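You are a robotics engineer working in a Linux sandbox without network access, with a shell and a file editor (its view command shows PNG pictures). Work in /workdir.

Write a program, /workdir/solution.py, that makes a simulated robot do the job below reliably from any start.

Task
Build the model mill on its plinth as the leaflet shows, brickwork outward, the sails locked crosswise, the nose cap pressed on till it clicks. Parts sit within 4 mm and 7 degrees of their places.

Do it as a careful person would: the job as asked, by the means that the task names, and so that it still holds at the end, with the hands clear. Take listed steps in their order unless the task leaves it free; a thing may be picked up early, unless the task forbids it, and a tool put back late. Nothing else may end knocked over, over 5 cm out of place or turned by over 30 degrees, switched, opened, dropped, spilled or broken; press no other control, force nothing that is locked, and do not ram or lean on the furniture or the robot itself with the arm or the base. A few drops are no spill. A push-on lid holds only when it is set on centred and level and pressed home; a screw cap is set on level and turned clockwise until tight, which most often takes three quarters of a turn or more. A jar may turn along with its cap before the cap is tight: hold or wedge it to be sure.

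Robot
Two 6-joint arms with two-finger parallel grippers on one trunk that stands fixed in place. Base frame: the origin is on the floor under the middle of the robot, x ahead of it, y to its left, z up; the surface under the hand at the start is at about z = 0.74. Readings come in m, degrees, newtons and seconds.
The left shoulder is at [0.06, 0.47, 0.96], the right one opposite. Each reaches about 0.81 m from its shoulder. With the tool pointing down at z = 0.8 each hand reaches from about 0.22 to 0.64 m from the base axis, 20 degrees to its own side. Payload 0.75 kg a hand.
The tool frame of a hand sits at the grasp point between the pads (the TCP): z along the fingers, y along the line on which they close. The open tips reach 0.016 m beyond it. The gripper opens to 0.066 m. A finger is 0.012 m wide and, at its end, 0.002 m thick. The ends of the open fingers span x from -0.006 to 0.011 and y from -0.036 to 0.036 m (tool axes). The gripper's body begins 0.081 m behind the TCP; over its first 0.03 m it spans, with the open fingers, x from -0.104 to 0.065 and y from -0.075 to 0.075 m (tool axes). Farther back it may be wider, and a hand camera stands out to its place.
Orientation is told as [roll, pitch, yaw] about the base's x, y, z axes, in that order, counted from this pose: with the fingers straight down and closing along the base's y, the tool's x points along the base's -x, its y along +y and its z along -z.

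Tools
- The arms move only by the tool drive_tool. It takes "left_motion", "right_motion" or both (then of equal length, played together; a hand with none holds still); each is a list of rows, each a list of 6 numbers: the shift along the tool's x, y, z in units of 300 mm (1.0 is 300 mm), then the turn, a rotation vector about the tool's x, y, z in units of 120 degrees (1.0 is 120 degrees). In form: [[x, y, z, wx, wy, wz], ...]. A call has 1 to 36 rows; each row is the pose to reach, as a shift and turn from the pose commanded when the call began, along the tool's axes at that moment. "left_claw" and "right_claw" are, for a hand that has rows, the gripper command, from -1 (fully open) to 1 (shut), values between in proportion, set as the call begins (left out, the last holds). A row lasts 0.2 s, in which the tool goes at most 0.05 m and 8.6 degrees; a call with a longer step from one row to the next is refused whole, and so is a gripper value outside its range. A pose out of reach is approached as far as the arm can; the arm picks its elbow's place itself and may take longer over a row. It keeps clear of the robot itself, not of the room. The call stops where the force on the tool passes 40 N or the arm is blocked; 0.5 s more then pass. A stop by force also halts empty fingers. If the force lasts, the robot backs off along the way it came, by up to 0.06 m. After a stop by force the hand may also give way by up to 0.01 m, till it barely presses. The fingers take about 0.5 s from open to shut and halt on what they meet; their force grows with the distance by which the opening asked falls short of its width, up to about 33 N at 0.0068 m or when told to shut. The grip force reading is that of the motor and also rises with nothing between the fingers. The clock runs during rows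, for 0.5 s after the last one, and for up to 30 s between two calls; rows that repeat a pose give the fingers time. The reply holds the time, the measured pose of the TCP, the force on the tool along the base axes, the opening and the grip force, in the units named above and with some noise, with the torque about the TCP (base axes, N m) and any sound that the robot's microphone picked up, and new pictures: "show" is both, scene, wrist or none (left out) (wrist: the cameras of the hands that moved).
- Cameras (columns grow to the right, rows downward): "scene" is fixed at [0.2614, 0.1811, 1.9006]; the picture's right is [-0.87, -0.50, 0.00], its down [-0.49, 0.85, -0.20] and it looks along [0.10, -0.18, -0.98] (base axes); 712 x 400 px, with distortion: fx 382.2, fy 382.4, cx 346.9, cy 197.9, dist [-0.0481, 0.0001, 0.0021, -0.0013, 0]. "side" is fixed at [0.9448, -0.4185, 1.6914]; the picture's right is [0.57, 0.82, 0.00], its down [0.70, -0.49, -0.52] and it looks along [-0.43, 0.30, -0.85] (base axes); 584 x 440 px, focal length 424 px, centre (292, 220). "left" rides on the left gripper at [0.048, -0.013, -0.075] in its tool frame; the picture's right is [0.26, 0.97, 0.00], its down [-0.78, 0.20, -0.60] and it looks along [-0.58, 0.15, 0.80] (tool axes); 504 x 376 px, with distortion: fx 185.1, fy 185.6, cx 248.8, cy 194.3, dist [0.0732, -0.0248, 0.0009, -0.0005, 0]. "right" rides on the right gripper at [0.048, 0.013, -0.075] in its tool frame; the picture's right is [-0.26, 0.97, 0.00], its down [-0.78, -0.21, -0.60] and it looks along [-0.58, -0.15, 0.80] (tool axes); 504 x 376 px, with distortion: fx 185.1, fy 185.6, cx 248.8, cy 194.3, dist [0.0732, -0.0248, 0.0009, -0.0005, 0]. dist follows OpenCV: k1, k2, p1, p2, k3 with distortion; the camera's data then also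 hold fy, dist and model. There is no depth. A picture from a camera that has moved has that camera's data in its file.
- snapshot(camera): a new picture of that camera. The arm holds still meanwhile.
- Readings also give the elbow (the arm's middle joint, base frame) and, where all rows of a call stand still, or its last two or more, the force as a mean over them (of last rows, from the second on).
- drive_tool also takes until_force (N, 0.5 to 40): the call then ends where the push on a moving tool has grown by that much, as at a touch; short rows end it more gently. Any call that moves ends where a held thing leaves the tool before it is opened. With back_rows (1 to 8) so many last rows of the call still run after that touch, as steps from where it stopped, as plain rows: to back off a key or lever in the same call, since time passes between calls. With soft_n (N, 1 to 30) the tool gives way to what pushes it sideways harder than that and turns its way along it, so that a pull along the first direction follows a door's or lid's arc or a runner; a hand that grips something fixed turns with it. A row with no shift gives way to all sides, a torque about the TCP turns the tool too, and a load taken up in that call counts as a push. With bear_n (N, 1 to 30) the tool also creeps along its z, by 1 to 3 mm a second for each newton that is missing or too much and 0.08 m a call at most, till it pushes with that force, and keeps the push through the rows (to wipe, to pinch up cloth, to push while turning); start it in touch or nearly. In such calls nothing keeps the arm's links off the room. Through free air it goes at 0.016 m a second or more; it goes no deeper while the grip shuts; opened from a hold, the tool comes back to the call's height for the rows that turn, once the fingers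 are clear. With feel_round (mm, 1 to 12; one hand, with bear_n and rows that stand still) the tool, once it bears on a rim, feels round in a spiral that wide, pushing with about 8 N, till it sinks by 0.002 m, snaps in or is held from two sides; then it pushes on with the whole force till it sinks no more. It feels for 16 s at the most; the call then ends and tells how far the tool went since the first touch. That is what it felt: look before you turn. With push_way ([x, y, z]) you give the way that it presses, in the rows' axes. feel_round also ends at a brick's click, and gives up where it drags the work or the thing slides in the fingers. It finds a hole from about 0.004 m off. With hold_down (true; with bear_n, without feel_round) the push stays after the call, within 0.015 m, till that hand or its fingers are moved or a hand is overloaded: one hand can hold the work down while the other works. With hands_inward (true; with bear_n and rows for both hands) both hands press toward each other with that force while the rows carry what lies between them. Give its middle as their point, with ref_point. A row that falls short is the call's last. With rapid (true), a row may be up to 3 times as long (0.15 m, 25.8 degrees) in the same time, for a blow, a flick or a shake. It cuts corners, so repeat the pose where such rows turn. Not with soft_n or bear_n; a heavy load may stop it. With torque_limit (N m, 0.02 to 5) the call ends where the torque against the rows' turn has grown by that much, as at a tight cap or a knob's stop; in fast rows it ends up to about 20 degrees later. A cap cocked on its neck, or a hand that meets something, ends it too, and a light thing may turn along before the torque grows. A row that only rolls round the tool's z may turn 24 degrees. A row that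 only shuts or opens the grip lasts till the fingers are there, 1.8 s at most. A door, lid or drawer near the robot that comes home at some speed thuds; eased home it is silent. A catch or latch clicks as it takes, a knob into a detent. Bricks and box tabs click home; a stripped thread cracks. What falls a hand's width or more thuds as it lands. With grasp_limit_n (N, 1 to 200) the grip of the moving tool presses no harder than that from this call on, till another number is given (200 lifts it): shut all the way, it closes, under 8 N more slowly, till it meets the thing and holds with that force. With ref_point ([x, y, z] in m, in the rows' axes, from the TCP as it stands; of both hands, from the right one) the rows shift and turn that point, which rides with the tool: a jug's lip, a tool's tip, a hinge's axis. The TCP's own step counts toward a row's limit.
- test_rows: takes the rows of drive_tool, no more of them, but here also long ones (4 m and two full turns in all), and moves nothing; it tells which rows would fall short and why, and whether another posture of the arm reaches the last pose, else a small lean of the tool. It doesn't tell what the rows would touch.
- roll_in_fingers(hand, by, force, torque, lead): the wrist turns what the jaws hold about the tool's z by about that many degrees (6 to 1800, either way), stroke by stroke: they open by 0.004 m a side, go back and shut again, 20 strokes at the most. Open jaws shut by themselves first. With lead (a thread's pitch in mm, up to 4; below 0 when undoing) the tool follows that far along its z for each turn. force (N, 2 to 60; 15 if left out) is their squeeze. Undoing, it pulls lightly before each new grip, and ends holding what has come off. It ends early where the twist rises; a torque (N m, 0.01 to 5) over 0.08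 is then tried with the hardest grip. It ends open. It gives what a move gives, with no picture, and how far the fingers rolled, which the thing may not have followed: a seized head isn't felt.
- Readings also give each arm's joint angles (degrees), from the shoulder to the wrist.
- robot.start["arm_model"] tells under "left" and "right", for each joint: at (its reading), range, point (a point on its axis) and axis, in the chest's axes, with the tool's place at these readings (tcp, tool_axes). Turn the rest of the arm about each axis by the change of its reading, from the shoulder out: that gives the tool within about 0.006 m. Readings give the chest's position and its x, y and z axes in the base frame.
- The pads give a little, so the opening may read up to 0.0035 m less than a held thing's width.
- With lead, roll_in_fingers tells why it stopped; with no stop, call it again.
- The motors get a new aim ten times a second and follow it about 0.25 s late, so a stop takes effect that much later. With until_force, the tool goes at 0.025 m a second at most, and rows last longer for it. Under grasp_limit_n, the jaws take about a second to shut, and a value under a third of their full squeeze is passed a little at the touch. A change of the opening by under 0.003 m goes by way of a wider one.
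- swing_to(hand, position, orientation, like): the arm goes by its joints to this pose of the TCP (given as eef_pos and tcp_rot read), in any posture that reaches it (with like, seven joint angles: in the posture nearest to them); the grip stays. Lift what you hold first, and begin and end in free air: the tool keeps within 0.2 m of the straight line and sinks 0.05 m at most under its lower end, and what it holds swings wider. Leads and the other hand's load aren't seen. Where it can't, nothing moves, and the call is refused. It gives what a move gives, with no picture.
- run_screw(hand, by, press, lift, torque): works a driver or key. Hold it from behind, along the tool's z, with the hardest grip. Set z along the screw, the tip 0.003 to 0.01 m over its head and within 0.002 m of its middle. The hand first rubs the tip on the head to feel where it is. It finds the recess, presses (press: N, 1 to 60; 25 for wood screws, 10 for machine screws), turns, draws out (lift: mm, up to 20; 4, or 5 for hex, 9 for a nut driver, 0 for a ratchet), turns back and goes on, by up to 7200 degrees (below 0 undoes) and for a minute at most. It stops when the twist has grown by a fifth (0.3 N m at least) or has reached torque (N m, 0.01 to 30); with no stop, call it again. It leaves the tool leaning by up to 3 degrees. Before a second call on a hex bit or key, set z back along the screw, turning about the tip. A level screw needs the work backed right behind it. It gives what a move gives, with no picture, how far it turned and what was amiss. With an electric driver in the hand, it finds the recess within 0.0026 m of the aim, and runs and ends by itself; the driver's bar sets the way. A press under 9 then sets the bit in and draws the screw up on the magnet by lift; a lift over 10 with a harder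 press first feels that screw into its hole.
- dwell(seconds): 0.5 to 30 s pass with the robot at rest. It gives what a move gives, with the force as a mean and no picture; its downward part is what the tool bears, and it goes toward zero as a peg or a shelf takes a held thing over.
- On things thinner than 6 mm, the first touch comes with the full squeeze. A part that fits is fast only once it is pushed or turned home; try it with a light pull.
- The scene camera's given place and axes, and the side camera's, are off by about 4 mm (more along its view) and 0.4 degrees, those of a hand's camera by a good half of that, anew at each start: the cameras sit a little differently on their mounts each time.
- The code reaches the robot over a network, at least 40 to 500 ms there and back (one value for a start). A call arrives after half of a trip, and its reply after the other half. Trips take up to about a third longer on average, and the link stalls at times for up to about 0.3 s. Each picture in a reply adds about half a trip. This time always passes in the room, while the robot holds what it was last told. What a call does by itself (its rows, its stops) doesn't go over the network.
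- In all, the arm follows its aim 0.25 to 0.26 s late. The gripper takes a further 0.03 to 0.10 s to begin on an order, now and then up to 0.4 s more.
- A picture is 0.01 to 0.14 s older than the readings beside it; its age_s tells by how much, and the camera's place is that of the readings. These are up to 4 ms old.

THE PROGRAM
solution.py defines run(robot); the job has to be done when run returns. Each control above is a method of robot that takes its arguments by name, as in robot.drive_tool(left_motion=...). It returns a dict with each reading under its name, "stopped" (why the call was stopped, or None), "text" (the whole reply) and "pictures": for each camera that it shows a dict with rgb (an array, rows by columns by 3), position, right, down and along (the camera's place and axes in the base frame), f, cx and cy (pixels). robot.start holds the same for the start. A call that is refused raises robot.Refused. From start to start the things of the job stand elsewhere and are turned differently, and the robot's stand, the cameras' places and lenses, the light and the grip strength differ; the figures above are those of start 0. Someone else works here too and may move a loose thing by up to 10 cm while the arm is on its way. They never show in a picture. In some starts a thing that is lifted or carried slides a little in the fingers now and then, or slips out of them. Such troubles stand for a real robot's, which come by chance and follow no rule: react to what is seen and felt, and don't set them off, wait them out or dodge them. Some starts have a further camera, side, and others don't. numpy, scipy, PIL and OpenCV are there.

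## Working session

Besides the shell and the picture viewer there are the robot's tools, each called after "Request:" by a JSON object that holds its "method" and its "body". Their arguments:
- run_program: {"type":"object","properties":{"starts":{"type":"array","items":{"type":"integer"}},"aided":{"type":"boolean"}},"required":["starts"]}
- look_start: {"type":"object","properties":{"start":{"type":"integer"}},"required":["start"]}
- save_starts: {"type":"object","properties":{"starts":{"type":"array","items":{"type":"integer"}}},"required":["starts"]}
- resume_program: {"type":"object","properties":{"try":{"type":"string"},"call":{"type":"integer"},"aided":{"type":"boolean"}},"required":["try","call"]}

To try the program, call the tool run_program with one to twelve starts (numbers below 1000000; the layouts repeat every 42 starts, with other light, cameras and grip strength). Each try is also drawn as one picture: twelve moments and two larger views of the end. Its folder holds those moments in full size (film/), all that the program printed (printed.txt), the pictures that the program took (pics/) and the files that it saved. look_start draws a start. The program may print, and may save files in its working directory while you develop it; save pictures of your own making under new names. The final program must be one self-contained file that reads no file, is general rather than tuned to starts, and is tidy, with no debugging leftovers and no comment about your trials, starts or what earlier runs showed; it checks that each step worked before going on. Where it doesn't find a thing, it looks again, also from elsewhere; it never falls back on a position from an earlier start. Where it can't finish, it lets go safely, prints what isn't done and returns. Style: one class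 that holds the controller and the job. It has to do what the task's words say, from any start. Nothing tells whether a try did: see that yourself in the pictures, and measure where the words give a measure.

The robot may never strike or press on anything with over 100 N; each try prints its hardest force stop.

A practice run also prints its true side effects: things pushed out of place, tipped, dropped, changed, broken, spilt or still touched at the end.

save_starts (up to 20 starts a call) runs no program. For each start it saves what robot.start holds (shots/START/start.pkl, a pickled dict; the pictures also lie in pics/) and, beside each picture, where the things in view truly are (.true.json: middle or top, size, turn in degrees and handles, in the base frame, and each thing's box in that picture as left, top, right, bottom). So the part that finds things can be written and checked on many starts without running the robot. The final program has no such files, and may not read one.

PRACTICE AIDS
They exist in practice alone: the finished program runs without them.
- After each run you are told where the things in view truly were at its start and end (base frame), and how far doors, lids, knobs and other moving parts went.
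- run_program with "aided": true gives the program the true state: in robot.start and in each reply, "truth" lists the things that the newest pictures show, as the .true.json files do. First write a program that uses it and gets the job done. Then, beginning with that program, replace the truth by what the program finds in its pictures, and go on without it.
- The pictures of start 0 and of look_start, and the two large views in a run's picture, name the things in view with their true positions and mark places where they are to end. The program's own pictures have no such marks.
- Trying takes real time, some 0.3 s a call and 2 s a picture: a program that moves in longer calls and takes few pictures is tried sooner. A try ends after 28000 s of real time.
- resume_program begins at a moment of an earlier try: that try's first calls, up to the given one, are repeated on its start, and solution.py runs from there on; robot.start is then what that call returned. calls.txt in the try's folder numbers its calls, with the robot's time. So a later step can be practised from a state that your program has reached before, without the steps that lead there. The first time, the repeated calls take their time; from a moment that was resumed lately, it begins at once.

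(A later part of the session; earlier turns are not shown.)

```bash
cd /workdir; cat src/a_geometry.py src/b_models.py
```

```text
"""Builds the model mill with two arms, guided by matching models of the parts to the pictures."""
import contextlib
import itertools

import cv2
import numpy as np
from scipy.spatial import ConvexHull
from scipy.spatial.transform import Rotation

MM = 0.001
DEG = np.pi / 180
X, Y, Z = np.eye(3)


class Record:
    """A bundle of named values."""

    def __init__(self, **values):
        vars(self).update(values)


# ---------------------------------------------------------------- poses

def rotation(vector):
    return Rotation.from_rotvec(vector).as_matrix()


def pose(at=(0, 0, 0), turn=(0, 0, 0)):
    """A 4 x 4 pose from a position and a rotation vector or matrix."""
    result = np.eye(4)
    result[:3, :3] = turn if np.ndim(turn) == 2 else cv2.Rodrigues(np.array(turn, float))[0]
    result[:3, 3] = at
    return result


def place(x=0, y=0, z=0, yaw=0):
    """A pose from millimetres and degrees."""
    return pose(np.array([x, y, z]) * MM, Z * yaw * DEG)


def inverse(frame):
    return pose(-frame[:3, 3] @ frame[:3, :3], frame[:3, :3].T)


def carry(frame, points):
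    return points @ frame[:3, :3].T + frame[:3, 3]


def carry_each(frames, points):
    return points @ np.swapaxes(frames[..., :3, :3], -1, -2) + frames[..., None, :3, 3]


def shifted(frames, by):
    frames = frames.copy()
    frames[..., :3, 3] += by
    return frames


def nudged(frame, twist):
    """The frame after a small shift and turn in its own axes."""
    return frame @ pose(twist[:3], twist[3:])


def twist_between(start, end):
    step = inverse(start) @ end
    return np.r_[step[:3, 3], Rotation.from_matrix(step[:3, :3]).as_rotvec()]


def apart(first, second):
    """Distance and angle between two poses."""
    twist = twist_between(first, second)
    return np.linalg.norm(twist[:3]), np.linalg.norm(twist[3:])


def adjoint(frame):
    """Maps a twist in the frame's axes to one in its parent's."""
    x, y, z = frame[:3, 3]
    result = np.zeros((6, 6))
    result[:3, :3] = result[3:, 3:] = frame[:3, :3]
    result[:3, 3:] = np.array([[0, -z, y], [z, 0, -x], [-y, x, 0]]) @ frame[:3, :3]
    return result


def unit(vectors):
    return vectors / np.maximum(np.linalg.norm(vectors, axis=-1, keepdims=True), 1e-12)


def turn_onto(start, end):
    """The least rotation that takes one direction onto another."""
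    axis = np.cross(start, end)
    if np.linalg.norm(axis) < 1e-9:
        return np.eye(3) if start @ end > 0 else rotation(unit(np.cross(start, [0.001, 1, 0.002])) * np.pi)
    return rotation(unit(axis) * np.arctan2(np.linalg.norm(axis), start @ end))


def frames_of(at, y, z):
    """Poses at the given places with the given z axes, and y axes as near to the given ones as can be."""
    at, y, z = np.broadcast_arrays(at, y, unit(z))
    x = unit(np.cross(y, z))
    frames = np.zeros(at.shape[:-1] + (4, 4))
    frames[..., :3, :] = np.stack([x, np.cross(z, x), z, at], -1)
    frames[..., 3, 3] = 1
    return frames


def level_grid(xs, ys, pitch):
    x, y = np.meshgrid(*(np.arange(low, high + pitch / 2, pitch) for low, high in (xs, ys)), indexing="ij")
    return np.stack([x, y, 0 * x], -1)


def spread(shift_mm, turn_deg):
    """Standard deviations of a twist; each argument is one number or three."""
    return np.r_[np.ones(3) * shift_mm * MM, np.ones(3) * turn_deg * DEG]


# ---------------------------------------------------------------- shapes (given in millimetres)

SHARP, ROUND, DRAWN = range(3)


def span(extent):
    return extent if np.ndim(extent) else (-extent / 2, extent / 2)


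def box(x, y, z):
    """Corners of a box; each extent is a (low, high) pair or a centred length."""
    return np.array(list(itertools.product(span(x), span(y), span(z))), float)


def prism(outline, axis, extent):
    return np.vstack([np.insert(np.array(outline, float), axis, end, axis=1) for end in span(extent)])


def circle(across, z, sides=16):
    angles = (np.arange(sides) + 0.5) * 2 * np.pi / sides
    radius = across / 2 / np.cos(np.pi / sides)
    return np.c_[radius * np.cos(angles), radius * np.sin(angles), np.full(sides, z)]


def turned(*levels, sides=16):
    """Corners of a convex body of revolution from (width, height) levels."""
    return np.vstack([circle(across, z, sides) for across, z in levels])


def rectangle(first, second, axis, level):
    (a, b), (c, d) = span(first), span(second)
    return np.insert(np.array([[a, c], [b, c], [b, d], [a, d]], float), axis, level, axis=1)


def moved(points, x=0, y=0, yaw=0):
    return points @ rotation(Z * yaw * DEG).T + [x, y, 0]


def mirrored(half):
    return list(half) + [(-a, b) for a, b in half if a]


def hull_of(corners):
    """Face planes of a convex solid, and its edges as (corner, corner, normal, normal)."""
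    hull = ConvexHull(corners)
    planes = hull.equations[np.unique(hull.equations.round(5) + 0.0, axis=0, return_index=True)[1]]
    edges = []
    for face, neighbours in enumerate(hull.neighbors):
        for other in neighbours[neighbours > face]:
            first, second = hull.equations[[face, other], :3]
            if first @ second < 0.9995:
                edges.append((*np.intersect1d(hull.simplices[face], hull.simplices[other]), first, second))
    return planes, edges, hull.simplices


def depth_outside(planes, points):
    """For each point, about how far it is outside the nearest solid (negative inside)."""
    heights = points @ planes[..., :3].reshape(-1, 3).T + planes[..., 3].ravel()
    return heights.reshape(len(points), *planes.shape[:2]).max(2).min(1)


def skin_of(triangles, pitch):
    """Points that cover the triangles at about the given pitch."""
    points = []
    for a, b, c in triangles:
        count = int(max(np.linalg.norm(side) for side in (a - b, b - c, c - a)) / pitch * 1.5) + 1
        u, v = np.nonzero(np.add.outer(np.arange(count + 1), np.arange(count + 1)) <= count)
        points.append(a + np.outer(u / count, b - a) + np.outer(v / count, c - a))
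    points = np.vstack(points)
    return points[np.unique(np.round(points / pitch), axis=0, return_index=True)[1]]


def shape(solids, marks=(), pitch=2.0):
    """A model from convex solids and from outlines (corners, outward normal) drawn on them."""
    corners, planes, lines, triangles = [], [], [], []
    for solid in solids:
        faces, edges, facets = hull_of(solid * MM)
        lines += [(a + len(corners), b + len(corners), n, m, ROUND if n @ m > 0.85 else SHARP) for a, b, n, m in edges]
        planes.append(faces)
        triangles += list(solid[facets] * MM)
        corners += list(solid * MM)
    solid_corners = np.array(corners)
    for outline, normal in marks:
        ring = np.arange(len(outline)) + len(corners)
        lines += [(a, b, normal, normal, DRAWN) for a, b in zip(ring, np.roll(ring, 1))]
        corners += list(outline * MM)
    corners = np.array(corners)
    planes = np.array([np.resize(faces, (max(map(len, planes)), 4)) for faces in planes])
    start, end, first, second, kind = map(np.array, zip(*lines))
    length = np.linalg.norm(corners[end] - corners[start], axis=1)
    counts = np.maximum(np.round(length / (pitch * MM)), 1).astype(int)
    line = np.repeat(np.arange(len(lines)), counts)
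    share = np.concatenate([(np.arange(count) + 0.5) / count for count in counts])[:, None]
    start, end, first, second, kind = start[line], end[line], first[line], second[line], kind[line]
    points = corners[start] * (1 - share) + corners[end] * share
    exposed = np.ones(len(points), bool)
    for normal, other in ((first, second), (second, first)):
        inward = unit(normal * np.sum(normal * other, 1, keepdims=True) - other)
        exposed &= depth_outside(planes, points + (0.2 * normal + 0.1 * inward) * MM) > 0
    keep = exposed | (kind == DRAWN)
    low, high = solid_corners.min(0), solid_corners.max(0)
    centre = (low + high) / 2
    radius = np.linalg.norm(solid_corners - centre, axis=1).max()
    volumes = [ConvexHull(solid).volume for solid in solids]
    return Record(planes=planes, corners=solid_corners, centre=centre, radius=radius, low=low, high=high,
                  solids=[solid * MM for solid in solids], skin=skin_of(triangles, max(6 * MM, (ConvexHull(solid_corners).area / 200) ** 0.5)),
                  bounds=np.array([[solid.min(0), solid.max(0)] for solid in solids]) * MM,
                  balance=np.average([solid.mean(0) for solid in solids], 0, volumes) * MM,
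                  points=points[keep], along=unit(corners[end] - corners[start])[keep],
                  step=(length / counts)[line][keep], first=first[keep], second=second[keep], kind=kind[keep])


def gaps_to(model, frame, balls, enough):
    """Distance from each ball (x, y, z, radius) to the model; beyond `enough` it is only a lower bound."""
    points = carry(inverse(frame), balls[:, :3])
    gaps = np.linalg.norm(points - np.clip(points, model.low, model.high), axis=1) - balls[:, 3]
    near = np.nonzero(gaps < enough)[0]
    points, radii, least = points[near], balls[near, 3], np.full(len(near), enough)
    for planes, (low, high) in zip(model.planes, model.bounds) if len(near) else ():
        rough = np.linalg.norm(points - np.clip(points, low, high), axis=1)
        close = np.nonzero(rough - radii < least)[0]
        exact = (points[close] @ planes[:, :3].T + planes[:, 3]).max(1)
        exact = np.where(rough[close] > 0, np.maximum(exact, rough[close]), exact)
        least[close] = np.minimum(least[close], exact - radii[close])
    gaps[near] = least
    return gaps


def resting_turns(model, likenesses):
    """The turns in which the model can lie still on a flat surface."""
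    hull = ConvexHull(model.corners)
    ups = []
    for normal, offset in zip(hull.equations[:, :3], hull.equations[:, 3]):
        foot = model.balance - normal * (normal @ model.balance + offset)
        slope = np.linalg.norm(np.cross(hull.equations[:, :3], normal), axis=1)
        steady = (hull.equations[:, :3] @ foot + hull.equations[:, 3] < slope * MM + 1e-7).all()
        if steady and all(-normal @ like[:3, :3] @ up < np.cos(12 * DEG) for up in ups for like in likenesses):
            ups.append(-normal)
    return [turn_onto(up, Z) for up in ups]


def centred_at(model, spots, turns):
    """Poses that put the model's centre on each spot in each turn."""
    return np.reshape([pose(spot - turn @ model.centre, turn) for spot in spots for turn in turns], (-1, 4, 4))


def top_of(model, frame, points, ceiling):
    """The height of the model over each point's place, leaving out what hangs above the ceiling."""
    planes = model.planes @ inverse(frame)
    slopes = np.where(np.abs(planes[..., 2]) < 1e-6, 1e-6, planes[..., 2])
    heights = -(np.tensordot(points[:, :2], planes[..., :2], (1, 2)) + planes[..., 3]) / slopes
    top, bottom = np.where(slopes > 0, heights, np.inf).min(2), np.where(slopes < 0, heights, -np.inf).max(2)
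    return np.where(np.minimum(top, ceiling) > bottom, top, -np.inf).max(1)


def hides(model, frame, eye, points):
    """Which of the points the model, at that pose, hides from the eye."""
    back = inverse(frame)
    eye, points = carry(back, eye), carry(back, points)
    rays = points - eye
    with np.errstate(divide="ignore", invalid="ignore"):
        a, b = (model.low - eye) / rays, (model.high - eye) / rays
        near = np.nonzero(np.maximum(np.minimum(a, b).max(1), 0) < np.minimum(np.maximum(a, b).min(1), 1))[0]
        normals = model.planes[..., :3].reshape(-1, 3)
        heights = (normals @ eye + model.planes[..., 3].ravel() + 0.12 * MM).astype(np.float32)
        rates = (rays[near] @ normals.T).astype(np.float32)
        times = (-heights / rates).reshape(len(near), *model.planes.shape[:2])
    entering = rates.reshape(times.shape) < 0
    hidden = np.zeros(len(points), bool)
    hidden[near] = (np.where(entering, times, 0).max(2) < np.where(entering, 1, times).min(2)).any(1)
    return hidden


# ---------------------------------------------------------------- the kit (millimetres; a part goes in along its -z)

QUARTERS = (0, 90, 180, 270)
TABLE_HEIGHT, MAT_THICKNESS = 0.740, 0.011
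MAT_HALF = np.array([0.170, 0.420])
PLINTH_ON_MAT = place(10, 0, 16)
TABLE_AREA = (-0.205, 0.33), (-0.57, 0.59)
SURVEY = (-150, 70), (150, 80), (180, 270), (170, 450), (0, 460), (20, 220), (-160, 200), (-160, 330), (-160, 460)
SURROUNDINGS = [box((-220, 900), 1500, (-100, -11)), box((-1000, 900), (640, 900), (-100, 900))]
ROBOT_STAND = [box((-400, 150), 1400, (0, 850))]

# Ranges of log brightness, log red over green and log yellow over blue, relative to the mat.
COLOURS = {
    "green": ((-0.9, 0.5), (-0.65, -0.25), (0.10, 0.35)),
    "brown": ((-1.2, 0.2), (0.24, 0.45), (0.30, 0.62)),
    "black": ((-1.8, -0.45), (-0.03, 0.12), (-0.02, 0.15)),
    "white": ((-0.25, 1.2), (0.03, 0.11), (0.07, 0.19)),
    "red": ((-1.1, 0.5), (0.55, 1.30), (0.28, 0.72)),
    "beech": ((-0.7, 0.9), (0.11, 0.23), (0.24, 0.50)),
    "blue": ((-0.9, 0.4), (-0.50, -0.10), (-0.90, -0.30)),
    "yellow": ((-0.8, 0.5), (0.12, 0.32), (0.60, 1.50)),
    "orange": ((-0.9, 0.4), (0.38, 0.70), (0.55, 1.20)),
    "brick": ((-0.7, 0.3), (0.30, 0.80), (0.30, 0.75)),
}


def spins(count):
    return np.array([place(yaw=360 * k / count) for k in range(count)])


def fixture(solids, marks=(), colours=(), pitch=4.0, patches=()):
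    return Record(**vars(shape(solids, marks, pitch)), colours=colours, patches=patches)


def part(solids, marks, colours, likenesses, gates, grips, patches=()):
    """Likenesses are the turns that leave the part looking the same. Gates are the heights over its seat at which
    it has to be lined up. A grip is (point between the fingertips, line of closing, width, cost)."""
    model = fixture(solids, marks, colours, 1.5, patches)
    return Record(**vars(model), likenesses=likenesses, gates=np.array(gates) * MM, grips=grips, grasps=None,
                  rests=resting_turns(model, likenesses))


def peg(low, high):
    return np.vstack([box(24, 24, (low, high - 3)), box(21.8, 21.8, (low + 1, high))])


def mat_model():
    holders = [moved(box(51.8, 17.8, (0, 11.8)), -105, 170 + 50 * k, -30) for k in range(4)]
    holders += [moved(box(51.8, 16, (0, 8.8)), -95, -250 - 45 * k) for k in range(4)]
    holders += [moved(box(27.8, 42, (0, 12)), 135, 65), moved(box(17.8, 33.8, (0, 11)), 135, -40)]
    holders += [moved(box(20, 31.8, (0, 12)), -105, 385)]
    holders += [moved(box(29, 7.7, (0, 11.5)), 30, y) for y in (-255, -355)]
    pins = [moved(turned((5, 0), (5, 7), sides=6), x, y) for x, y in ((120, -305), (-124, 49))]
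    stops = [moved(box((75.7, 85.3), 97, (0, 8)), 10, yaw=yaw) for yaw in QUARTERS]
    label = (-161, -147), 110
    return fixture([box(339.5, 839.5, (-11, 0)), box(*label, (-1, -0.5)), *holders, *pins, *stops], [(rectangle(*label, 2, 0.3), Z)])


def leaflet_model():
    lean = rotation(-Y * 60 * DEG).T
    cells = [rectangle((low, low + 85), 404, 2, 0.3) for low in (12, 97, 182)]
    return fixture([box((0, 297), 420, (-4, 0)) @ lean], [(cell @ lean, Z @ lean) for cell in cells])


def plinth_model():
    posts = [moved(box((36.3, 43), (36.3, 43), (0, 47)), yaw=yaw) for yaw in QUARTERS]
    marks = [(moved(rectangle((35.8, 42.2), 40.7, 2, 0), yaw=yaw), Z) for yaw in QUARTERS]
    marks += [(rectangle((-64.3, -52.6), 20.7, 2, 0), Z), (rectangle((-74.7, -64.4), 30, 2, 0.2), Z)]
    return fixture([box(149.8, 149.8, (-15.8, 0)), *posts], marks, ("green", "black"), 1.5)


def wall_model(width, heights, colours):
    grips = [((x, 0, z), Y, 6, abs(x) / 25 + abs(z - 35) / 25) for x in (0, -21, 21) for z in (41, 20)]
    grips += [((x, 0, 24.7), Z, 49.4, 1) for x in (-28, 28)]
    patches = [(rectangle(52, (16, 42), 1, -3), -Y, ("brick",)), (rectangle(52, (16, 42), 1, 3), Y, ("beech",)),
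               (rectangle(9, (21, 32), 1, -3), -Y, colours)]
    return part([box(71, 6, (0, 49.4)), box(40, 6, (-11.6, 0))], [(rectangle(width, heights, 1, -3), -Y)],
                ("beech", "brick"), spins(1), (47, 12), grips, patches)


def railing_model():
    bars = [box(108, 4, (0, 3.5)), box(108, 4, (18.7, 23)), box(40, 4, (-9, 0))]
    posts = [moved(box(5, 4, (3.5, 18.7)), 12.87 * k) for k in range(-4, 5)]
    grips = [((12.87 * k, 0, 17), Y, 4, k / 3) for k in range(4)] + [((32, 0, 11.5), Z, 23, 1)]
    return part(bars + posts, [], ("white",), spins(2), (9,), grips)


def step_model():
    grips = [((5, 0, 7), Y, 32, 0), ((6, 0, 11), X, 16, 0.8), ((0, 0, 3.5), X, 28, 0.5), ((-6, 0, 3.5), Y, 32, 0.8)]
    solids = [box(28, 31.8, (0, 7)), box((-2, 14), 31.8, (7, 14)), np.vstack([box(11, 20, (-9, 0)), box(8.5, 17.5, (-11, -1))])]
    return part(solids, [], ("white",), spins(1), (11,), grips)


def deck_model():
    slots = [(moved(rectangle((56.9, 61.3), 40.9, 2, 0), yaw=yaw), Z) for yaw in QUARTERS]
    solids = [box(132, 132, (-7.8, 0)), peg(0, 18.1), box(70, 70, (-15.9, -7.8))]
    return part(solids, slots, ("brown",), spins(4), (8,), [((0, 0, 7.5), Y, 24, 0), ((50, 0, -3.9), Z, 8, 2)])


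def storey_model(width, colour):
    window = rectangle(6.4, (13.5, 23.9), 0, 0)
    window[:, 0] = width / 2 - window[:, 2] * 3 / 37 + 0.3
    marks = [(moved(window, yaw=yaw), moved(X, yaw=yaw)) for yaw in QUARTERS]
    grips = [((0, 0, 44), Y, 24, 0), ((0, 0, 24), Y, width - 4, 1.5), ((0, 0, 24), unit(X + Y), width - 4, 1.5)]
    solids = [turned((width - 0.2, 0), (width - 6, 36.9), sides=8), peg(36.9, 55)]
    return part(solids, marks, (colour,), spins(4), (18,), grips)


def head_model():
    shaft = turned((5.9, -27.9), (5.9, -81), (4, -83))[:, [2, 0, 1]] + Z * 22
    solids = [box((-27.9, 25.9), 39.8, (0, 31.9)), box((25.9, 69.8), 11.8, (12.1, 22.9)), shaft]
    marks = [(rectangle(24.7, 10.7, 2, 31.9), Z), (rectangle((43.6, 64.2), 4.7, 2, 22.9), Z)]
    grips = [((x, 0, 17), Y, 40, abs(x) / 30) for x in (0, -15, 14)] + [((38, 0, 17.5), Y, 12, 1.5), ((-20, 0, 16), Z, 32, 1)]
    return part(solids, marks, ("beech", "white"), spins(1), (18,), grips)


def roof_model():
    solids = [prism(mirrored([(22.9, 0), (22.9, 9.4), (14.8, 21.1), (0, 27.9)]), 0, 53.9), box(24, 10, (-11.2, 0))]
    grips = [((0, 0, 14), X, 54, 0.3), ((0, 12, 15), X, 54, 0.9), ((0, 0, 5), Y, 46, 0.3), ((16, 0, 5), Y, 46, 0.9)]
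    return part(solids, [], ("blue",), spins(2), (11.5,), grips)


def fantail_model():
    blade = prism(mirrored([(12, 0), (18.4, 12), (18.4, 25.7), (7.7, 36.6)]), 1, 3.9)
    grips = [((0, 0, 24), Y, 4, 0), ((4, 0, 30), Y, 4, 0.4), ((10, 0, 17), Y, 4, 0.5), ((0, 0, 20), X, 37, 1)]
    return part([blade, box(20, 3.9, (-10.4, 0))], [], ("yellow",), spins(2), (10.5,), grips)


def sail_model(hub_side, colour, gates):
    arm = np.vstack([box((8.4, 22.4), 15.9, 9.9), rectangle(5, 3.8, 0, 88)])
    cloth = box((27.5, 86.6), (2, 27), 2)
    solids = [arm, moved(arm, yaw=180), cloth, moved(cloth, yaw=180), box(16.8, 15.9, sorted((0, 5 * hub_side))),
              turned((15.6, 5 * hub_side), (15.6, 16.8 * hub_side))]
    marks = [(circle(6.8, 16.8 * hub_side), Z * hub_side), (circle(6.8, 0), -Z * hub_side)]
    grips = [((16, 0, 0), Y, 16, 0.2), ((0, 0, 5 * hub_side), Y, 16, 0), ((17, 0, 0), Z, 10, 1), ((38, 10.2, 0), Y, 34, 2)]
    bar, canvas = np.outer([-40, -28, -16, 16, 28, 40], X), np.outer([-70, -60, -45, 45, 60, 70], X + Y / 4)
    patches = [(points, side, paint) for points, paint in ((bar, (colour,)), (canvas, ("white", "beech"))) for side in (Z, -Z)]
    return part(solids, marks, (colour, "white", "beech", "brown"), spins(2), gates, grips, patches)


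def ring_model():
    marks = [(circle(6.7, 11), Z), (circle(6.7, 0), -Z)]
    likenesses = np.vstack([spins(16), spins(16) @ pose(Z * 11 * MM, X * np.pi)])
    return part([turned((15.4, 0), (15.4, 11))], marks, ("orange",), likenesses, (55,), [((0, 0, 5.5), Y, 16, 0)])


def cap_model():
    solid = turned((17.4, 0), (17.4, 15.2), (13.2, 17), (6.3, 19))
    return part([solid], [(circle(6.5, 0), -Z)], ("red",), spins(16), (10,), [((0, 0, 8.5), Y, 18, 0)])


def kit():
    """The parts in the leaflet's order: name, model, what it sits on, its seat there, and its holders on the mat."""
    window_wall, railing = wall_model(20.4, (15, 37), ("black", "white")), railing_model()
    wall_holders = [place(-105, 170 + 50 * k, 12.4, yaw) for k in range(4) for yaw in (-30, 150)]
    railing_holders = [place(-95, -250 - 45 * k, 9.7) for k in range(4)]

    def on_shaft(x, yaw=0):
        return pose(np.array([x, 0, 22]) * MM, -Y * 90 * DEG) @ place(yaw=yaw)

    return [
        *[(f"{side} window wall", window_wall, "plinth", place(yaw=yaw) @ place(y=-39), wall_holders)
          for side, yaw in (("back", 90), ("right", 0))],
        ("door wall", wall_model(21, (9.3, 42.2), ("blue",)), "plinth", place(-39, yaw=-90), wall_holders),
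        ("left window wall", window_wall, "plinth", place(y=39, yaw=180), wall_holders),
        ("doorstep", step_model(), "plinth", place(-59), [place(-105, 385, 12, yaw) for yaw in (0, 180)]),
        ("deck", deck_model(), "plinth", place(z=57.4), []),
        *[(f"{side} railing", railing, "deck", place(yaw=yaw) @ place(y=-59.1), railing_holders)
          for side, yaw in (("back", 90), ("left", 180), ("right", 0), ("front", 270))],
        ("wide storey", storey_model(58, "black"), "deck", place(), []),
        ("medium storey", storey_model(52, "white"), "wide storey", place(z=37), []),
        ("narrow storey", storey_model(46, "red"), "medium storey", place(z=37), []),
        ("head", head_model(), "narrow storey", place(z=37), []),
        ("fantail", fantail_model(), "head", place(53.9, 0, 23), [place(135, -40, 11.5, 90)]),
        ("roof", roof_model(), "head", place(z=32), [place(135, 65, 12.3, 90)]),
        ("ring", ring_model(), "head", on_shaft(-28), []),
        ("dark sail", sail_model(-1, "brown", (44,)), "head", on_shaft(-56, -45), []),
        ("light sail", sail_model(1, "beech", (27, 10)), "dark sail", place(yaw=90), [place(30, -305, 16.1, 90)]),
        ("nose cap", cap_model(), "head", on_shaft(-73), []),
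    ]
```

```bash
cd /workdir; cat src/c_pictures.py src/d_arm.py
```

```text
# ---------------------------------------------------------------- pictures

DIRECTIONS = 8
CONTRAST = np.array([[0.33, 0.34, 0.33], [0.8, -0.8, 0], [0.4, 0.4, -0.8]], np.float32)
TONES = np.array([[1 / 3, 1 / 3, 1 / 3], [1, -1, 0], [0.5, 0.5, -1]], np.float32)
SOFTNESS = np.array([0.2, 0.07, 0.07], np.float32)


def camera_pose(picture):
    return frames_of(np.array(picture["position"], float), np.array(picture["down"]), np.array(picture["along"], float))


def view_of(picture, mat_colour):
    """A picture with its lens, and room for what is worked out from it."""
    rgb = np.asarray(picture["rgb"], np.uint8)
    return Record(rgb=rgb, size=np.array(rgb.shape[1::-1]), distances=None, tints={},
                  mat_colour=mat_colour, focal=(picture["f"], picture.get("fy", picture["f"])),
                  centre=(picture["cx"], picture["cy"]), distortion=picture.get("dist", [0] * 5))


def project(view, points):
    """Pixels of points given in the camera's axes; those out of sight land far outside."""
    x, y = points[..., 0], points[..., 1]
    depth = np.maximum(points[..., 2], 0.2 * np.sqrt(x * x + y * y) + 1e-9)
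    x, y = x / depth, y / depth
    k1, k2, p1, p2, _ = view.distortion
    square = np.minimum(x * x + y * y, 3.2)
    gain = 1 + square * (k1 + k2 * square) + 2 * (p1 * y + p2 * x)
    pixels = np.empty(points.shape[:-1] + (2,), points.dtype)
    pixels[..., 0] = (x * gain + p2 * square) * view.focal[0] + view.centre[0]
    pixels[..., 1] = (y * gain + p1 * square) * view.focal[1] + view.centre[1]
    return pixels


def in_picture(view, pixels, border=3):
    return ((pixels > border) & (pixels < view.size - 1 - border)).all(-1)


def sample(image, pixels, method=cv2.INTER_LINEAR):
    grid = pixels.reshape(len(pixels), -1, 2).astype(np.float32)
    values = cv2.remap(image, grid, None, method, borderMode=cv2.BORDER_REPLICATE)
    return values.reshape(pixels.shape[:-1] + image.shape[2:])


def tint_of(view, colours):
    """How well (0 to 1) each pixel matches one of the named colours."""
    for name in set(colours) - set(view.tints):
        logs = np.log((np.arange(256)[:, None] + 8) / (view.mat_colour + 8)).astype(np.float32)
        tones = cv2.transform(cv2.LUT(view.rgb, logs[None]), TONES / SOFTNESS[:, None])
        low, high = np.array(COLOURS[name], np.float32).T / SOFTNESS
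        view.tints[name] = np.uint8(255 * np.exp(np.square(tones - np.clip(tones, low, high)) @ np.full(3, -0.5, np.float32)))
    return np.maximum.reduce([view.tints[name] for name in colours]) if colours else None


def in_sight(view, points, blockers):
    """Which points, in the camera's axes, are in the picture and behind neither a thing nor an arm."""
    seen = in_picture(view, project(view, points)) & (points[:, 2] > 0.01)
    blockers = [*view.fingers, *blockers]
    balls = np.array([*((*carry(at, other.centre), other.radius) for other, at in blockers), *view.arms])
    along = unit(points) @ balls[:, :3].T
    nearest = np.clip(along, 0, np.linalg.norm(points, axis=1, keepdims=True))
    crossed = np.sum(balls[:, :3] ** 2, 1) + nearest * (nearest - 2 * along) < balls[:, 3] ** 2
    seen &= ~crossed[:, len(blockers):].any(1)
    for (other, at), near in zip(blockers, crossed.T):
        doubt = seen & near
        if doubt.any():
            seen[doubt] = ~hides(other, at, np.zeros(3), points[doubt])
    return seen


def visible_edges(view, model, frame, blockers=(), most=200):
    """Points on the model's edges that the camera sees; poses are in the camera's axes."""
    sight = unit(inverse(frame)[:3, 3] - model.points)
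    first, second = np.sum(model.first * sight, 1), np.sum(model.second * sight, 1)
    outline = (first > 0) != (second > 0)
    facing = np.minimum(first, second)
    chosen = np.nonzero(outline | (model.kind == SHARP) & (facing > 0.1) | (model.kind == DRAWN) & (facing > 0.25))[0]
    points = carry(frame, model.points[chosen])
    pixels = project(view, points)
    stride = project(view, points + model.along[chosen] @ frame[:3, :3].T * model.step[chosen, None]) - pixels
    lengths = np.linalg.norm(stride, axis=1) * in_picture(view, pixels)
    gap = max(2.0, lengths.sum() / most)
    few = np.nonzero(np.diff(np.floor(np.r_[0, np.cumsum(lengths)] / gap)))[0]
    few = few[in_sight(view, points[few], [(model, frame), *blockers])]
    chosen, points, pixels = chosen[few], points[few], pixels[few]
    normals = unit(stride[few])[:, ::-1] * [1, -1]
    outward = (model.first[chosen] + model.second[chosen]) @ frame[:3, :3].T
    normals[np.sum((project(view, points + outward * 1e-4) - pixels) * normals, 1) < 0] *= -1
    crease = ~outline[chosen] & (model.kind[chosen] == SHARP)
    return Record(points=model.points[chosen], pixels=pixels, normals=normals, outline=outline[chosen], crease=crease,
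                  weight=np.where(crease, 0.4, 1), length=np.maximum(lengths[few], gap).sum())


def edge_rates(view, edges, frame):
    """Pixels by which each edge point moves along its normal for a twist of the model."""
    points = carry(frame, edges.points)
    pixels = project(view, points)
    slope = np.stack([np.sum((project(view, points + axis * 1e-6) - pixels) * edges.normals, 1) * 1e6
                      for axis in frame[:3, :3].T], 1)
    return np.c_[slope, np.cross(edges.points, slope)]


def find_edges(view, edges, reach, tint=None):
    """The three best steps in colour along each edge point's normal: offsets (pixels) and qualities."""
    offsets = np.arange(-2 * reach - 3, 2 * reach + 4) / 2
    across = edges.pixels[:, None] + offsets[:, None] * edges.normals[:, None]
    along = edges.normals[:, None, ::-1] * [1, -1]
    profile = np.mean([sample(view.rgb, across + along * side, cv2.INTER_CUBIC) for side in (-1, 0, 1)], 0) @ CONTRAST.T
    steps = np.linalg.norm(profile[:, 3:] + profile[:, 2:-1] - profile[:, 1:-2] - profile[:, :-3], axis=2) / 2
    before, here, after = steps[:, :-2], steps[:, 1:-1], steps[:, 2:]
    peak = (here > before) & (here >= after) & (here > 1.6)
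    where = offsets[2:-3] + 0.25 + 0.25 * (before - after) / np.minimum(before - 2 * here + after, -1e-6) * peak
    strength = here / (profile[:, 2:-3, 0] + 25)
    quality = peak * strength ** 2 / (strength ** 2 + np.where(edges.crease, 0.035, 0.06)[:, None] ** 2)
    if tint is not None:
        inside = sample(tint, edges.pixels[:, None] + (where[..., None] - 1.6) * edges.normals[:, None])
        quality = quality * np.where((edges.outline | edges.crease)[:, None], 0.12 + 0.88 * inside / 255, 1)
    best = np.argsort(-quality * np.exp(-0.5 * (where / reach) ** 2), axis=1)[:, :3]
    return np.take_along_axis(where, best, 1), np.take_along_axis(quality, best, 1)


def edge_distances(view):
    """For each direction and pixel, the distance in quarter pixels to the nearest edge that faces that way."""
    if view.distances is None:
        smooth = cv2.GaussianBlur(view.rgb @ CONTRAST.T, (0, 0), 0.6)
        dx, dy = (cv2.Scharr(smooth, -1, *order, scale=1 / 32) for order in ((1, 0), (0, 1)))
        xx, yy, xy = (dx * dx).sum(2), (dy * dy).sum(2), (dx * dy).sum(2)
        angle = 0.5 * np.arctan2(2 * xy, xx - yy)
        size = np.sqrt(xx + yy)
        thin = cv2.Canny(*[(20 * size * part(angle)).astype(np.int16) for part in (np.cos, np.sin)], 25, 40, L2gradient=True)
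        edge = (thin > 0) & (size > 0.024 * (smooth[..., 0] + 25))
        turns = angle * DIRECTIONS / np.pi
        facing = [np.abs((turns - k + DIRECTIONS / 2) % DIRECTIONS - DIRECTIONS / 2) < 0.95 for k in range(DIRECTIONS)]
        distances = [cv2.distanceTransform(np.uint8(~(edge & way)), cv2.DIST_L2, 3) for way in facing]
        view.distances = np.uint8(np.minimum(distances, 60) * 4)
    return view.distances


def look_up(view, maps, pixels, *layer):
    column, row = (np.minimum(np.maximum(pixels[..., k] + 0.5, 0), view.rgb.shape[1 - k] - 1).astype(np.int32) for k in (0, 1))
    return maps[(*layer, row, column)]


def edge_support(view, edges, pixels, tolerance, tint=None):
    """How well (0 to 1) the picture bears out each edge point if it lay at the given pixels."""
    direction = np.rint(np.arctan2(edges.normals[:, 1], edges.normals[:, 0]) * DIRECTIONS / np.pi).astype(int) % DIRECTIONS
    support = np.maximum(1 - look_up(view, edge_distances(view), pixels, direction) / (4.0 * tolerance), 0)
    if tint is not None:
        inside = look_up(view, tint, pixels - edges.normals * (1 + 0.25 * tolerance))
        support = support * np.where(edges.outline | edges.crease, 0.15 + 0.85 * inside / 255, 1)
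    return support


def rough_move(model, sights, edges, covariance, blur, random):
    """Samples moves of the model, ever closer to those that the pictures bear out."""
    best = np.zeros(6)
    for count, tolerance in zip((500, 200, 150, 150, 150), np.geomspace(np.clip(blur, 3, 9), 2.5, 5)):
        twists = random.multivariate_normal(best, covariance, count, check_valid="ignore")
        twists[0] = best
        moves = np.concatenate([rotation(twists[:, 3:]), twists[:, :3, None]], 2)
        scores = 0
        for (view, frame, _), seen in zip(sights, edges):
            pixels = project(view, carry(frame, carry_each(moves, seen.points)).astype(np.float32))
            scores = scores + edge_support(view, seen, pixels, tolerance, tint_of(view, model.colours)) @ seen.weight
        leaders = twists[np.argsort(-scores)[:20]]
        best, covariance = leaders[0], np.cov(leaders.T)
    return nudged(np.eye(4), best)


def align(model, sights, covariance, random):
    """Lays a model on its pictures. A sight is (view, the pose expected in the camera's axes, what may hide it).
    Gives the model's move, what the pictures tell about it, and the share of its edges that they bear out."""
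    def edges_after(move, most):
        return [visible_edges(view, model, frame @ move, blockers, most) for view, frame, blockers in sights]

    fit = Record(move=np.eye(4), information=np.zeros((6, 6)), score=0.0, length=0.0)
    edges = edges_after(fit.move, 220)
    if sum(len(seen.points) for seen in edges) < 10:
        return fit
    rates = np.vstack([edge_rates(view, seen, frame) for (view, frame, _), seen in zip(sights, edges)])
    blur = np.sqrt(np.mean(np.sum(rates @ covariance * rates, 1)))
    widths = (1.6, 1.0, 0.7, 0.7)
    if blur > 1.5:
        fit.move = rough_move(model, sights, edges_after(fit.move, 130), covariance * 1.5, blur, random)
        widths = (3.0, 2.2, 2.0) + widths
    prior = np.linalg.inv(covariance)
    for width in widths:
        if blur > 1.5 and width in (3.0, 1.6):
            edges = edges_after(fit.move, 220)
        information, pull, borne, total = np.zeros((6, 6)), np.zeros(6), 0.0, 1e-9
        for (view, frame, _), seen in zip(sights, edges):
            if len(seen.points):
                seen.pixels = project(view, carry(frame @ fit.move, seen.points))
                offsets, quality = find_edges(view, seen, int(2 * width + 2), tint_of(view, model.colours))
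                shares = quality * np.exp(-0.5 * (offsets / width) ** 2)
                borne, total = borne + shares.max(1) ** 0.7 @ seen.weight, total + seen.weight.sum()
                shares *= (seen.weight * min(1, 30 / len(shares)) / (shares.sum(1) + 0.15) / 0.6 ** 2)[:, None]
                rates = edge_rates(view, seen, frame @ fit.move)
                information += rates.T * shares.sum(1) @ rates
                pull += rates.T @ np.sum(shares * offsets, 1)
        step = np.linalg.solve(prior + information, pull - prior @ twist_between(np.eye(4), fit.move))
        fit = Record(move=nudged(fit.move, step), information=information, score=borne / total,
                     length=sum(seen.length for seen in edges))
    return fit


def paint_match(model, sights):
    """How well (0 to 1) the model's painted patches show their colours."""
    matches = []
    for points, normal, colours in model.patches:
        found = []
        for view, frame, blockers in sights:
            spots = carry(frame, points * MM)
            seen = in_sight(view, spots, blockers) & (unit(spots) @ frame[:3, :3] @ normal < -0.25)
            found += list(look_up(view, tint_of(view, colours), project(view, spots[seen])) / 255)
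        matches += [min(np.mean(found) / 0.5, 1)] if len(found) > 3 else []
    return min(matches, default=1.0)
# ---------------------------------------------------------------- arms

LINKS = np.array([[0, 0, 0], [0, 0, 0], [0.05955, 0, 0.3], [0, 0, 0.3], [0, 0, 0], [0, 0, 0.1998]])
JOINT_AXES = (2, 1, 1, 2, 1, 2)
LOWEST, HIGHEST = np.array([[-150, -80, 22, -166, 17, -166], [150, 70.3, 168, 166, 120, 166]]) * DEG
FARTHEST_AIM = np.array([174, 69.8, 176, 174, 125, 174]) * DEG
PINCH = np.array([3.5, 0, 13]) * MM
POINTING_DOWN = np.diag([-1.0, 1.0, -1.0])
WIDEST, EMPTY_GAP = 66 * MM, 0.7 * MM
DROOP = np.array([0, 0.165, 0.184, 0.7, 0.35, 4]) * DEG  # for each N m of the arm's own weight
GIVE = np.array([1.0, 0.2, 0.25, 0.7, 1.0, 4]) * DEG  # for each N m of a push
PLAY = spread(0.35, 0.08)
EFFORT = np.array([0.3, 0.3, 0.2, 0.25, 0.25, 0.25])
# Balls along the arm: shares of the shoulder's, elbow's and wrist's places, and radius.
LIMBS = np.array([[0, k / 5, 1 - k / 5, 0.05] for k in (1, 2, 3, 4)] + [[0, 1, 0, 0.07], [0.3, 0.7, 0, 0.06]])


def joint_frames(shoulder, joints):
    """The frames after each joint, the last being the tool's; joints may hold many postures."""
    frame, frames = pose(shoulder), []
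    for link, axis, angle in zip(LINKS, JOINT_AXES, np.moveaxis(joints, -1, 0)):
        a, b = (axis + 1) % 3, (axis + 2) % 3
        step = np.tile(pose(link), np.shape(angle) + (1, 1))
        step[..., a, a] = step[..., b, b] = np.cos(angle)
        step[..., b, a], step[..., a, b] = np.sin(angle), -np.sin(angle)
        frame = frame @ step
        frames.append(frame)
    return frames


def joints_for(shoulder, tools):
    """Joint angles for tool poses, elbow up; not a number where they are out of reach."""
    upper, lower, bend = np.linalg.norm(LINKS[2]), LINKS[3, 2], np.arctan2(LINKS[2, 0], LINKS[2, 2])
    x, y, z = np.moveaxis(tools[..., :3, 3] - LINKS[5, 2] * tools[..., :3, 2] - shoulder, -1, 0)
    reach, slope = np.sqrt(x * x + y * y + z * z), np.arctan2(np.hypot(x, y), z)
    with np.errstate(invalid="ignore"):
        first = slope - np.arccos((upper ** 2 + reach ** 2 - lower ** 2) / (2 * upper * reach)) - bend
        second = slope + np.arccos((lower ** 2 + reach ** 2 - upper ** 2) / (2 * lower * reach))
    outward = unit(np.stack([x, y, 0 * z], -1))
    forearm = frames_of(0 * outward, np.cross(Z, outward), outward * np.sin(second)[..., None] + Z * np.cos(second)[..., None])
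    wrist = np.swapaxes(forearm[..., :3, :3], -1, -2) @ tools[..., :3, :3]
    return np.stack([np.arctan2(y, x), first, second - first, np.arctan2(wrist[..., 1, 2], wrist[..., 0, 2]),
                     np.arccos(np.clip(wrist[..., 2, 2], -1, 1)), np.arctan2(wrist[..., 2, 1], -wrist[..., 2, 0])], -1)


def posture_cost(joints):
    """Nothing for an easy posture, more toward the ends of the joints' ranges, infinite beyond them."""
    room = np.minimum(joints - LOWEST, HIGHEST - joints)
    cost = (np.maximum(1 - room / (np.array([10, 7, 20, 12, 12, 12]) * DEG), 0) ** 2).sum(-1) * 3
    return np.where((room > 0).all(-1), cost, np.inf)


def tool_rates(frames):
    """The tool's twist, in its own axes, for a turn of each joint."""
    back = inverse(frames[-1])
    return np.stack([adjoint(back @ frame)[:, 3 + axis] for frame, axis in zip(frames, JOINT_AXES)], 1)


def weight_torques(frames):
    masses = ((1, 0.79, (0.01, 0, 0.2)), (2, 0.32, (0, 0, 0.1)), (3, 0.41, (0, 0, -0.05)),
              (4, 0.12, (0, 0, 0.047)), (5, 0.6, (-0.015, 0, -0.085)))
    torques = np.zeros(6)
    for link, mass, centre in masses:
        for joint in range(link + 1):
            lever, axis = carry(frames[link], np.array(centre)) - frames[joint][:3, 3], frames[joint][:3, JOINT_AXES[joint]]
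            torques[joint] += 9.81 * mass * (lever[0] * axis[1] - lever[1] * axis[0])
    return torques


def finger_outline(side, gap=0.0):
    """Solids and marks of one finger, in the tool's axes."""
    def inner(x, z):
        return x, side * (gap / MM / 2 - 0.2 + 7.3 * (14.7 - z) / 72), z

    def slab(*corners):
        return np.array([point for x, z, thick in corners for point in (inner(x, z), (x, side * (gap / MM / 2 + thick), z))])

    blade = slab((-1.1, 15.9, 1.4), (9, 15.9, 1.4), (20.2, -41.3, 27.1), (-19.9, -54.3, 21.9), (-27.5, -58.3, 21.9), (12, -58.3, 22))
    knuckle = slab(*[(18.9 + x, z - 49.8, 25.9) for x, z, _ in circle(17.6, 0)])
    carriage = slab(*[(x, z, 32) for x in (-18.3, 19.4) for z in (-58.3, -70.3)])
    window = np.array([inner(*at) for at in ((-16.7, -55.3), (2.8, -1.8), (11, -43), (20.2, -52.9), (19.1, -55.3))])
    return [blade, knuckle, carriage], [(window, -Y * side)]


def jaws_model():
    (solids, marks), (more_solids, more_marks) = (finger_outline(side, WIDEST) for side in (1, -1))
    return fixture(solids + more_solids, marks + more_marks, pitch=0.7)


def hand_balls():
    """Balls that wrap a shut hand with some room to spare, and the way each moves as the fingers open."""
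    balls = []
    for depth, side in itertools.product((1.2, 3.8, 7, 11, 16, 22, 29, 38, 49, 62), (-1, 1)):
        radius = 0.9 + 0.16 * depth
        for x in np.linspace(radius - 1.1 - 0.34 * depth, 9 - radius + 0.26 * depth, 4 if depth < 20 else 3):
            balls.append((x, side * (0.1 * depth + radius), 16 - depth, radius + 0.8 + 0.08 * depth, side / 2 / MM))
    balls += [(0, y, -89, 33, 0) for y in (-42, -14, 14, 42)] + [(*corner, 21, 0) for corner in box(22, 124, (-97, -80))]
    balls += [(43, -10, -88, 30, 0), (43, 10, -88, 30, 0), (-90, 0, -122, 42, 0), (-55, 0, -122, 40, 0)]
    balls += [(0, 0, -125, 50, 0), (-5, 0, -165, 50, 0), (-5, 0, -200, 54, 0)]
    balls = np.array(balls) * MM
    return balls[:, :4], np.outer(balls[:, 4], [0, 1, 0, 0])


SHUT_HAND, HAND_OPENING = hand_balls()


def hand_at(tools, gap, load=np.zeros((0, 4))):
    """The balls of a hand and of what it holds, for one or many tool poses and openings."""
    balls = np.vstack([SHUT_HAND, load]) + np.multiply.outer(gap, np.vstack([HAND_OPENING, 0 * load]))
    centres = carry_each(tools, balls[..., :3])
    return np.concatenate([centres, np.broadcast_to(balls[..., 3:], centres.shape[:-1] + (1,))], -1)


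def least_gap(balls, others):
    """The least distance between each set of balls and one other set."""
    centres, points = balls[..., :3].astype(np.float32), others[:, :3].astype(np.float32)
    squares = (centres ** 2).sum(-1)[..., None] - 2 * centres @ points.T + (points ** 2).sum(-1)
    return ((np.sqrt(np.maximum(squares, 0)) - others[:, 3].astype(np.float32)).min(-1) - balls[..., 3]).min(-1)


# ---------------------------------------------------------------- grasps

STANDOFF, LIFT = 35 * MM, 30 * MM
# A part that is hard to get at is taken askew or by the very tips: the slant, and how much less deep.
MAKESHIFTS = np.array([(slant * DEG, less * MM) for slant in (0, -9, 9, -18, 18, -27, 27, -36, 36) for less in (0, 2)])
LET_FALL = 4 * MM  # a part that is laid down may be let go this far up, if the fingertips are in the way
MEETING_PLACES = np.array([(-110, y, z) for y in (-110, -40, 30) for z in (100, 160)]) * MM  # over the mat
PASSING, LAYING = 5.0, 4.0  # costs of handing a part over, and of laying it down or taking it up again


def opening(width):
    return np.minimum(width + 13 * MM, WIDEST)


def crowding(gaps, balls):
    """The cost of the gaps that a set of balls leaves to its surroundings."""
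    costs = 2 * np.maximum(1 - gaps / (0.3 * balls[..., 3] + 3 * MM), 0) ** 2
    return np.where((gaps > -0.9 * MM).all(-1), costs.max(-1) + 0.1 * costs.sum(-1), np.inf)


def makeshift(tools, widths, slant, less):
    """Grasps with the line of closing slanted, and so much deeper that both fingers still reach."""
    tools = tools @ pose(PINCH, X * slant) @ pose(-PINCH - Z * less)
    return shifted(tools, tools[..., :3, 2] * np.expand_dims(widths, -1) * abs(np.sin(slant)) / 2)


def straddles(model, tools, widths):
    balls = np.hstack([hand_at(tools @ place(z=-back), widths) for back in (-1, 15)])
    return gaps_to(model, np.eye(4), balls.reshape(-1, 4), 5 * MM).reshape(len(tools), -1).min(1)


def grasps_of(model):
    """The ways to hold a part: the tool's poses in the part's axes, with their widths and costs."""
    if model.grasps is None:
        found = []
        for (point, line, width, cost), side in itertools.product(model.grips, (1, -1)):
            ways = rotation(np.outer(np.arange(0, 360, 15) * DEG, line)) @ (X if line[2] else Z)
            found += [(tool @ pose(-PINCH), width * MM, cost) for tool in frames_of(np.array(point) * MM, line * side, ways)]
        tools, widths, costs = map(np.array, zip(*found))
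        fine = np.minimum(straddles(model, tools, widths), straddles(model, tools, opening(widths))) > -1.3 * MM
        tools, widths, costs = tools[fine], widths[fine], costs[fine]
        rooms = np.array([straddles(model, makeshift(tools, widths, *how), opening(widths)) for how in MAKESHIFTS])
        extras = np.sum((MAKESHIFTS / (12 * DEG, 1.2 * MM)) ** 2, 1, keepdims=True)
        extras = np.where(rooms > np.minimum(rooms[0] - 0.3 * MM, MM), extras, np.inf)
        model.grasps = Record(tools=tools, widths=widths, costs=costs, extras=extras, passing=None)
    return model.grasps


def passing_costs(model, tool, width):
    """The cost of handing a part, held so, to each grasp of the other hand, for each likeness."""
    grasps = grasps_of(model)
    takers = inverse(tool) @ model.likenesses[:, None] @ grasps.tools
    spacing = np.linalg.norm(carry_each(takers, PINCH[None])[..., 0, :] - PINCH, axis=-1) + np.abs(grasps.widths - width) / 2
    worth = (takers[..., 2, 2] < 0.4) & (spacing > 14 * MM)
    costs = np.full(worth.shape, np.inf)
    widths = np.broadcast_to(grasps.widths, worth.shape)[worth]
    gaps = least_gap(hand_at(takers[worth], widths + 6 * MM), hand_at(np.eye(4), width + 6 * MM))
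    costs[worth] = np.where(gaps > 4 * MM, PASSING + 5 * np.maximum(1 - gaps / (20 * MM), 0) ** 2, np.inf)
    return costs + grasps.costs


def laying_costs(model, tools, widths, letting_go):
    """The cost of laying a part down, or taking it up, for each way it can rest, each likeness and each grasp;
    and which way is up then in the part's axes, for a part may be let go at a tilt from which it falls back."""
    def height(ups):
        return -(ups @ (model.corners - model.balance).T).min(-1)

    tools = model.likenesses[:, None] @ tools
    balls, backward = hand_at(shifted(tools, -model.balance), opening(widths)), -tools[..., :3, 2]
    tilts = np.arange(0, 71 if letting_go else 21, 10)[:, None, None, None] * DEG
    lowest, results = height(np.array(model.rests)[:, 2]).min(), []
    for rest in model.rests:
        up, wobbly = rest[2], height(unit(circle(1, 1)) @ rest).min() < height(rest[2])
        ups = unit(up * np.cos(tilts) + unit(backward - up * (backward @ up)[..., None]) * np.sin(tilts))
        heights = height(ups)
        falls_back = np.logical_and.accumulate(np.diff(heights, axis=0) > 0)[1:] | (tilts[:-2, ..., 0] == 0)
        gaps = np.sum(balls[..., :3] * ups[..., None, :], -1) - balls[..., 3] + heights[..., None] + 2 * MM
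        costs = LAYING + (heights - heights[0]) / (5 * MM) + 1 - np.sum(backward * ups, -1)
        costs += crowding(gaps + LET_FALL * letting_go, balls) + letting_go * (heights[0] / lowest - 1 + 7 * wobbly)
        costs = np.where(falls_back, costs[:-2], np.inf)
        results.append((costs.min(0), np.take_along_axis(ups, costs.argmin(0)[None, ..., None], 0)[0]))
    return map(np.array, zip(*results))
```

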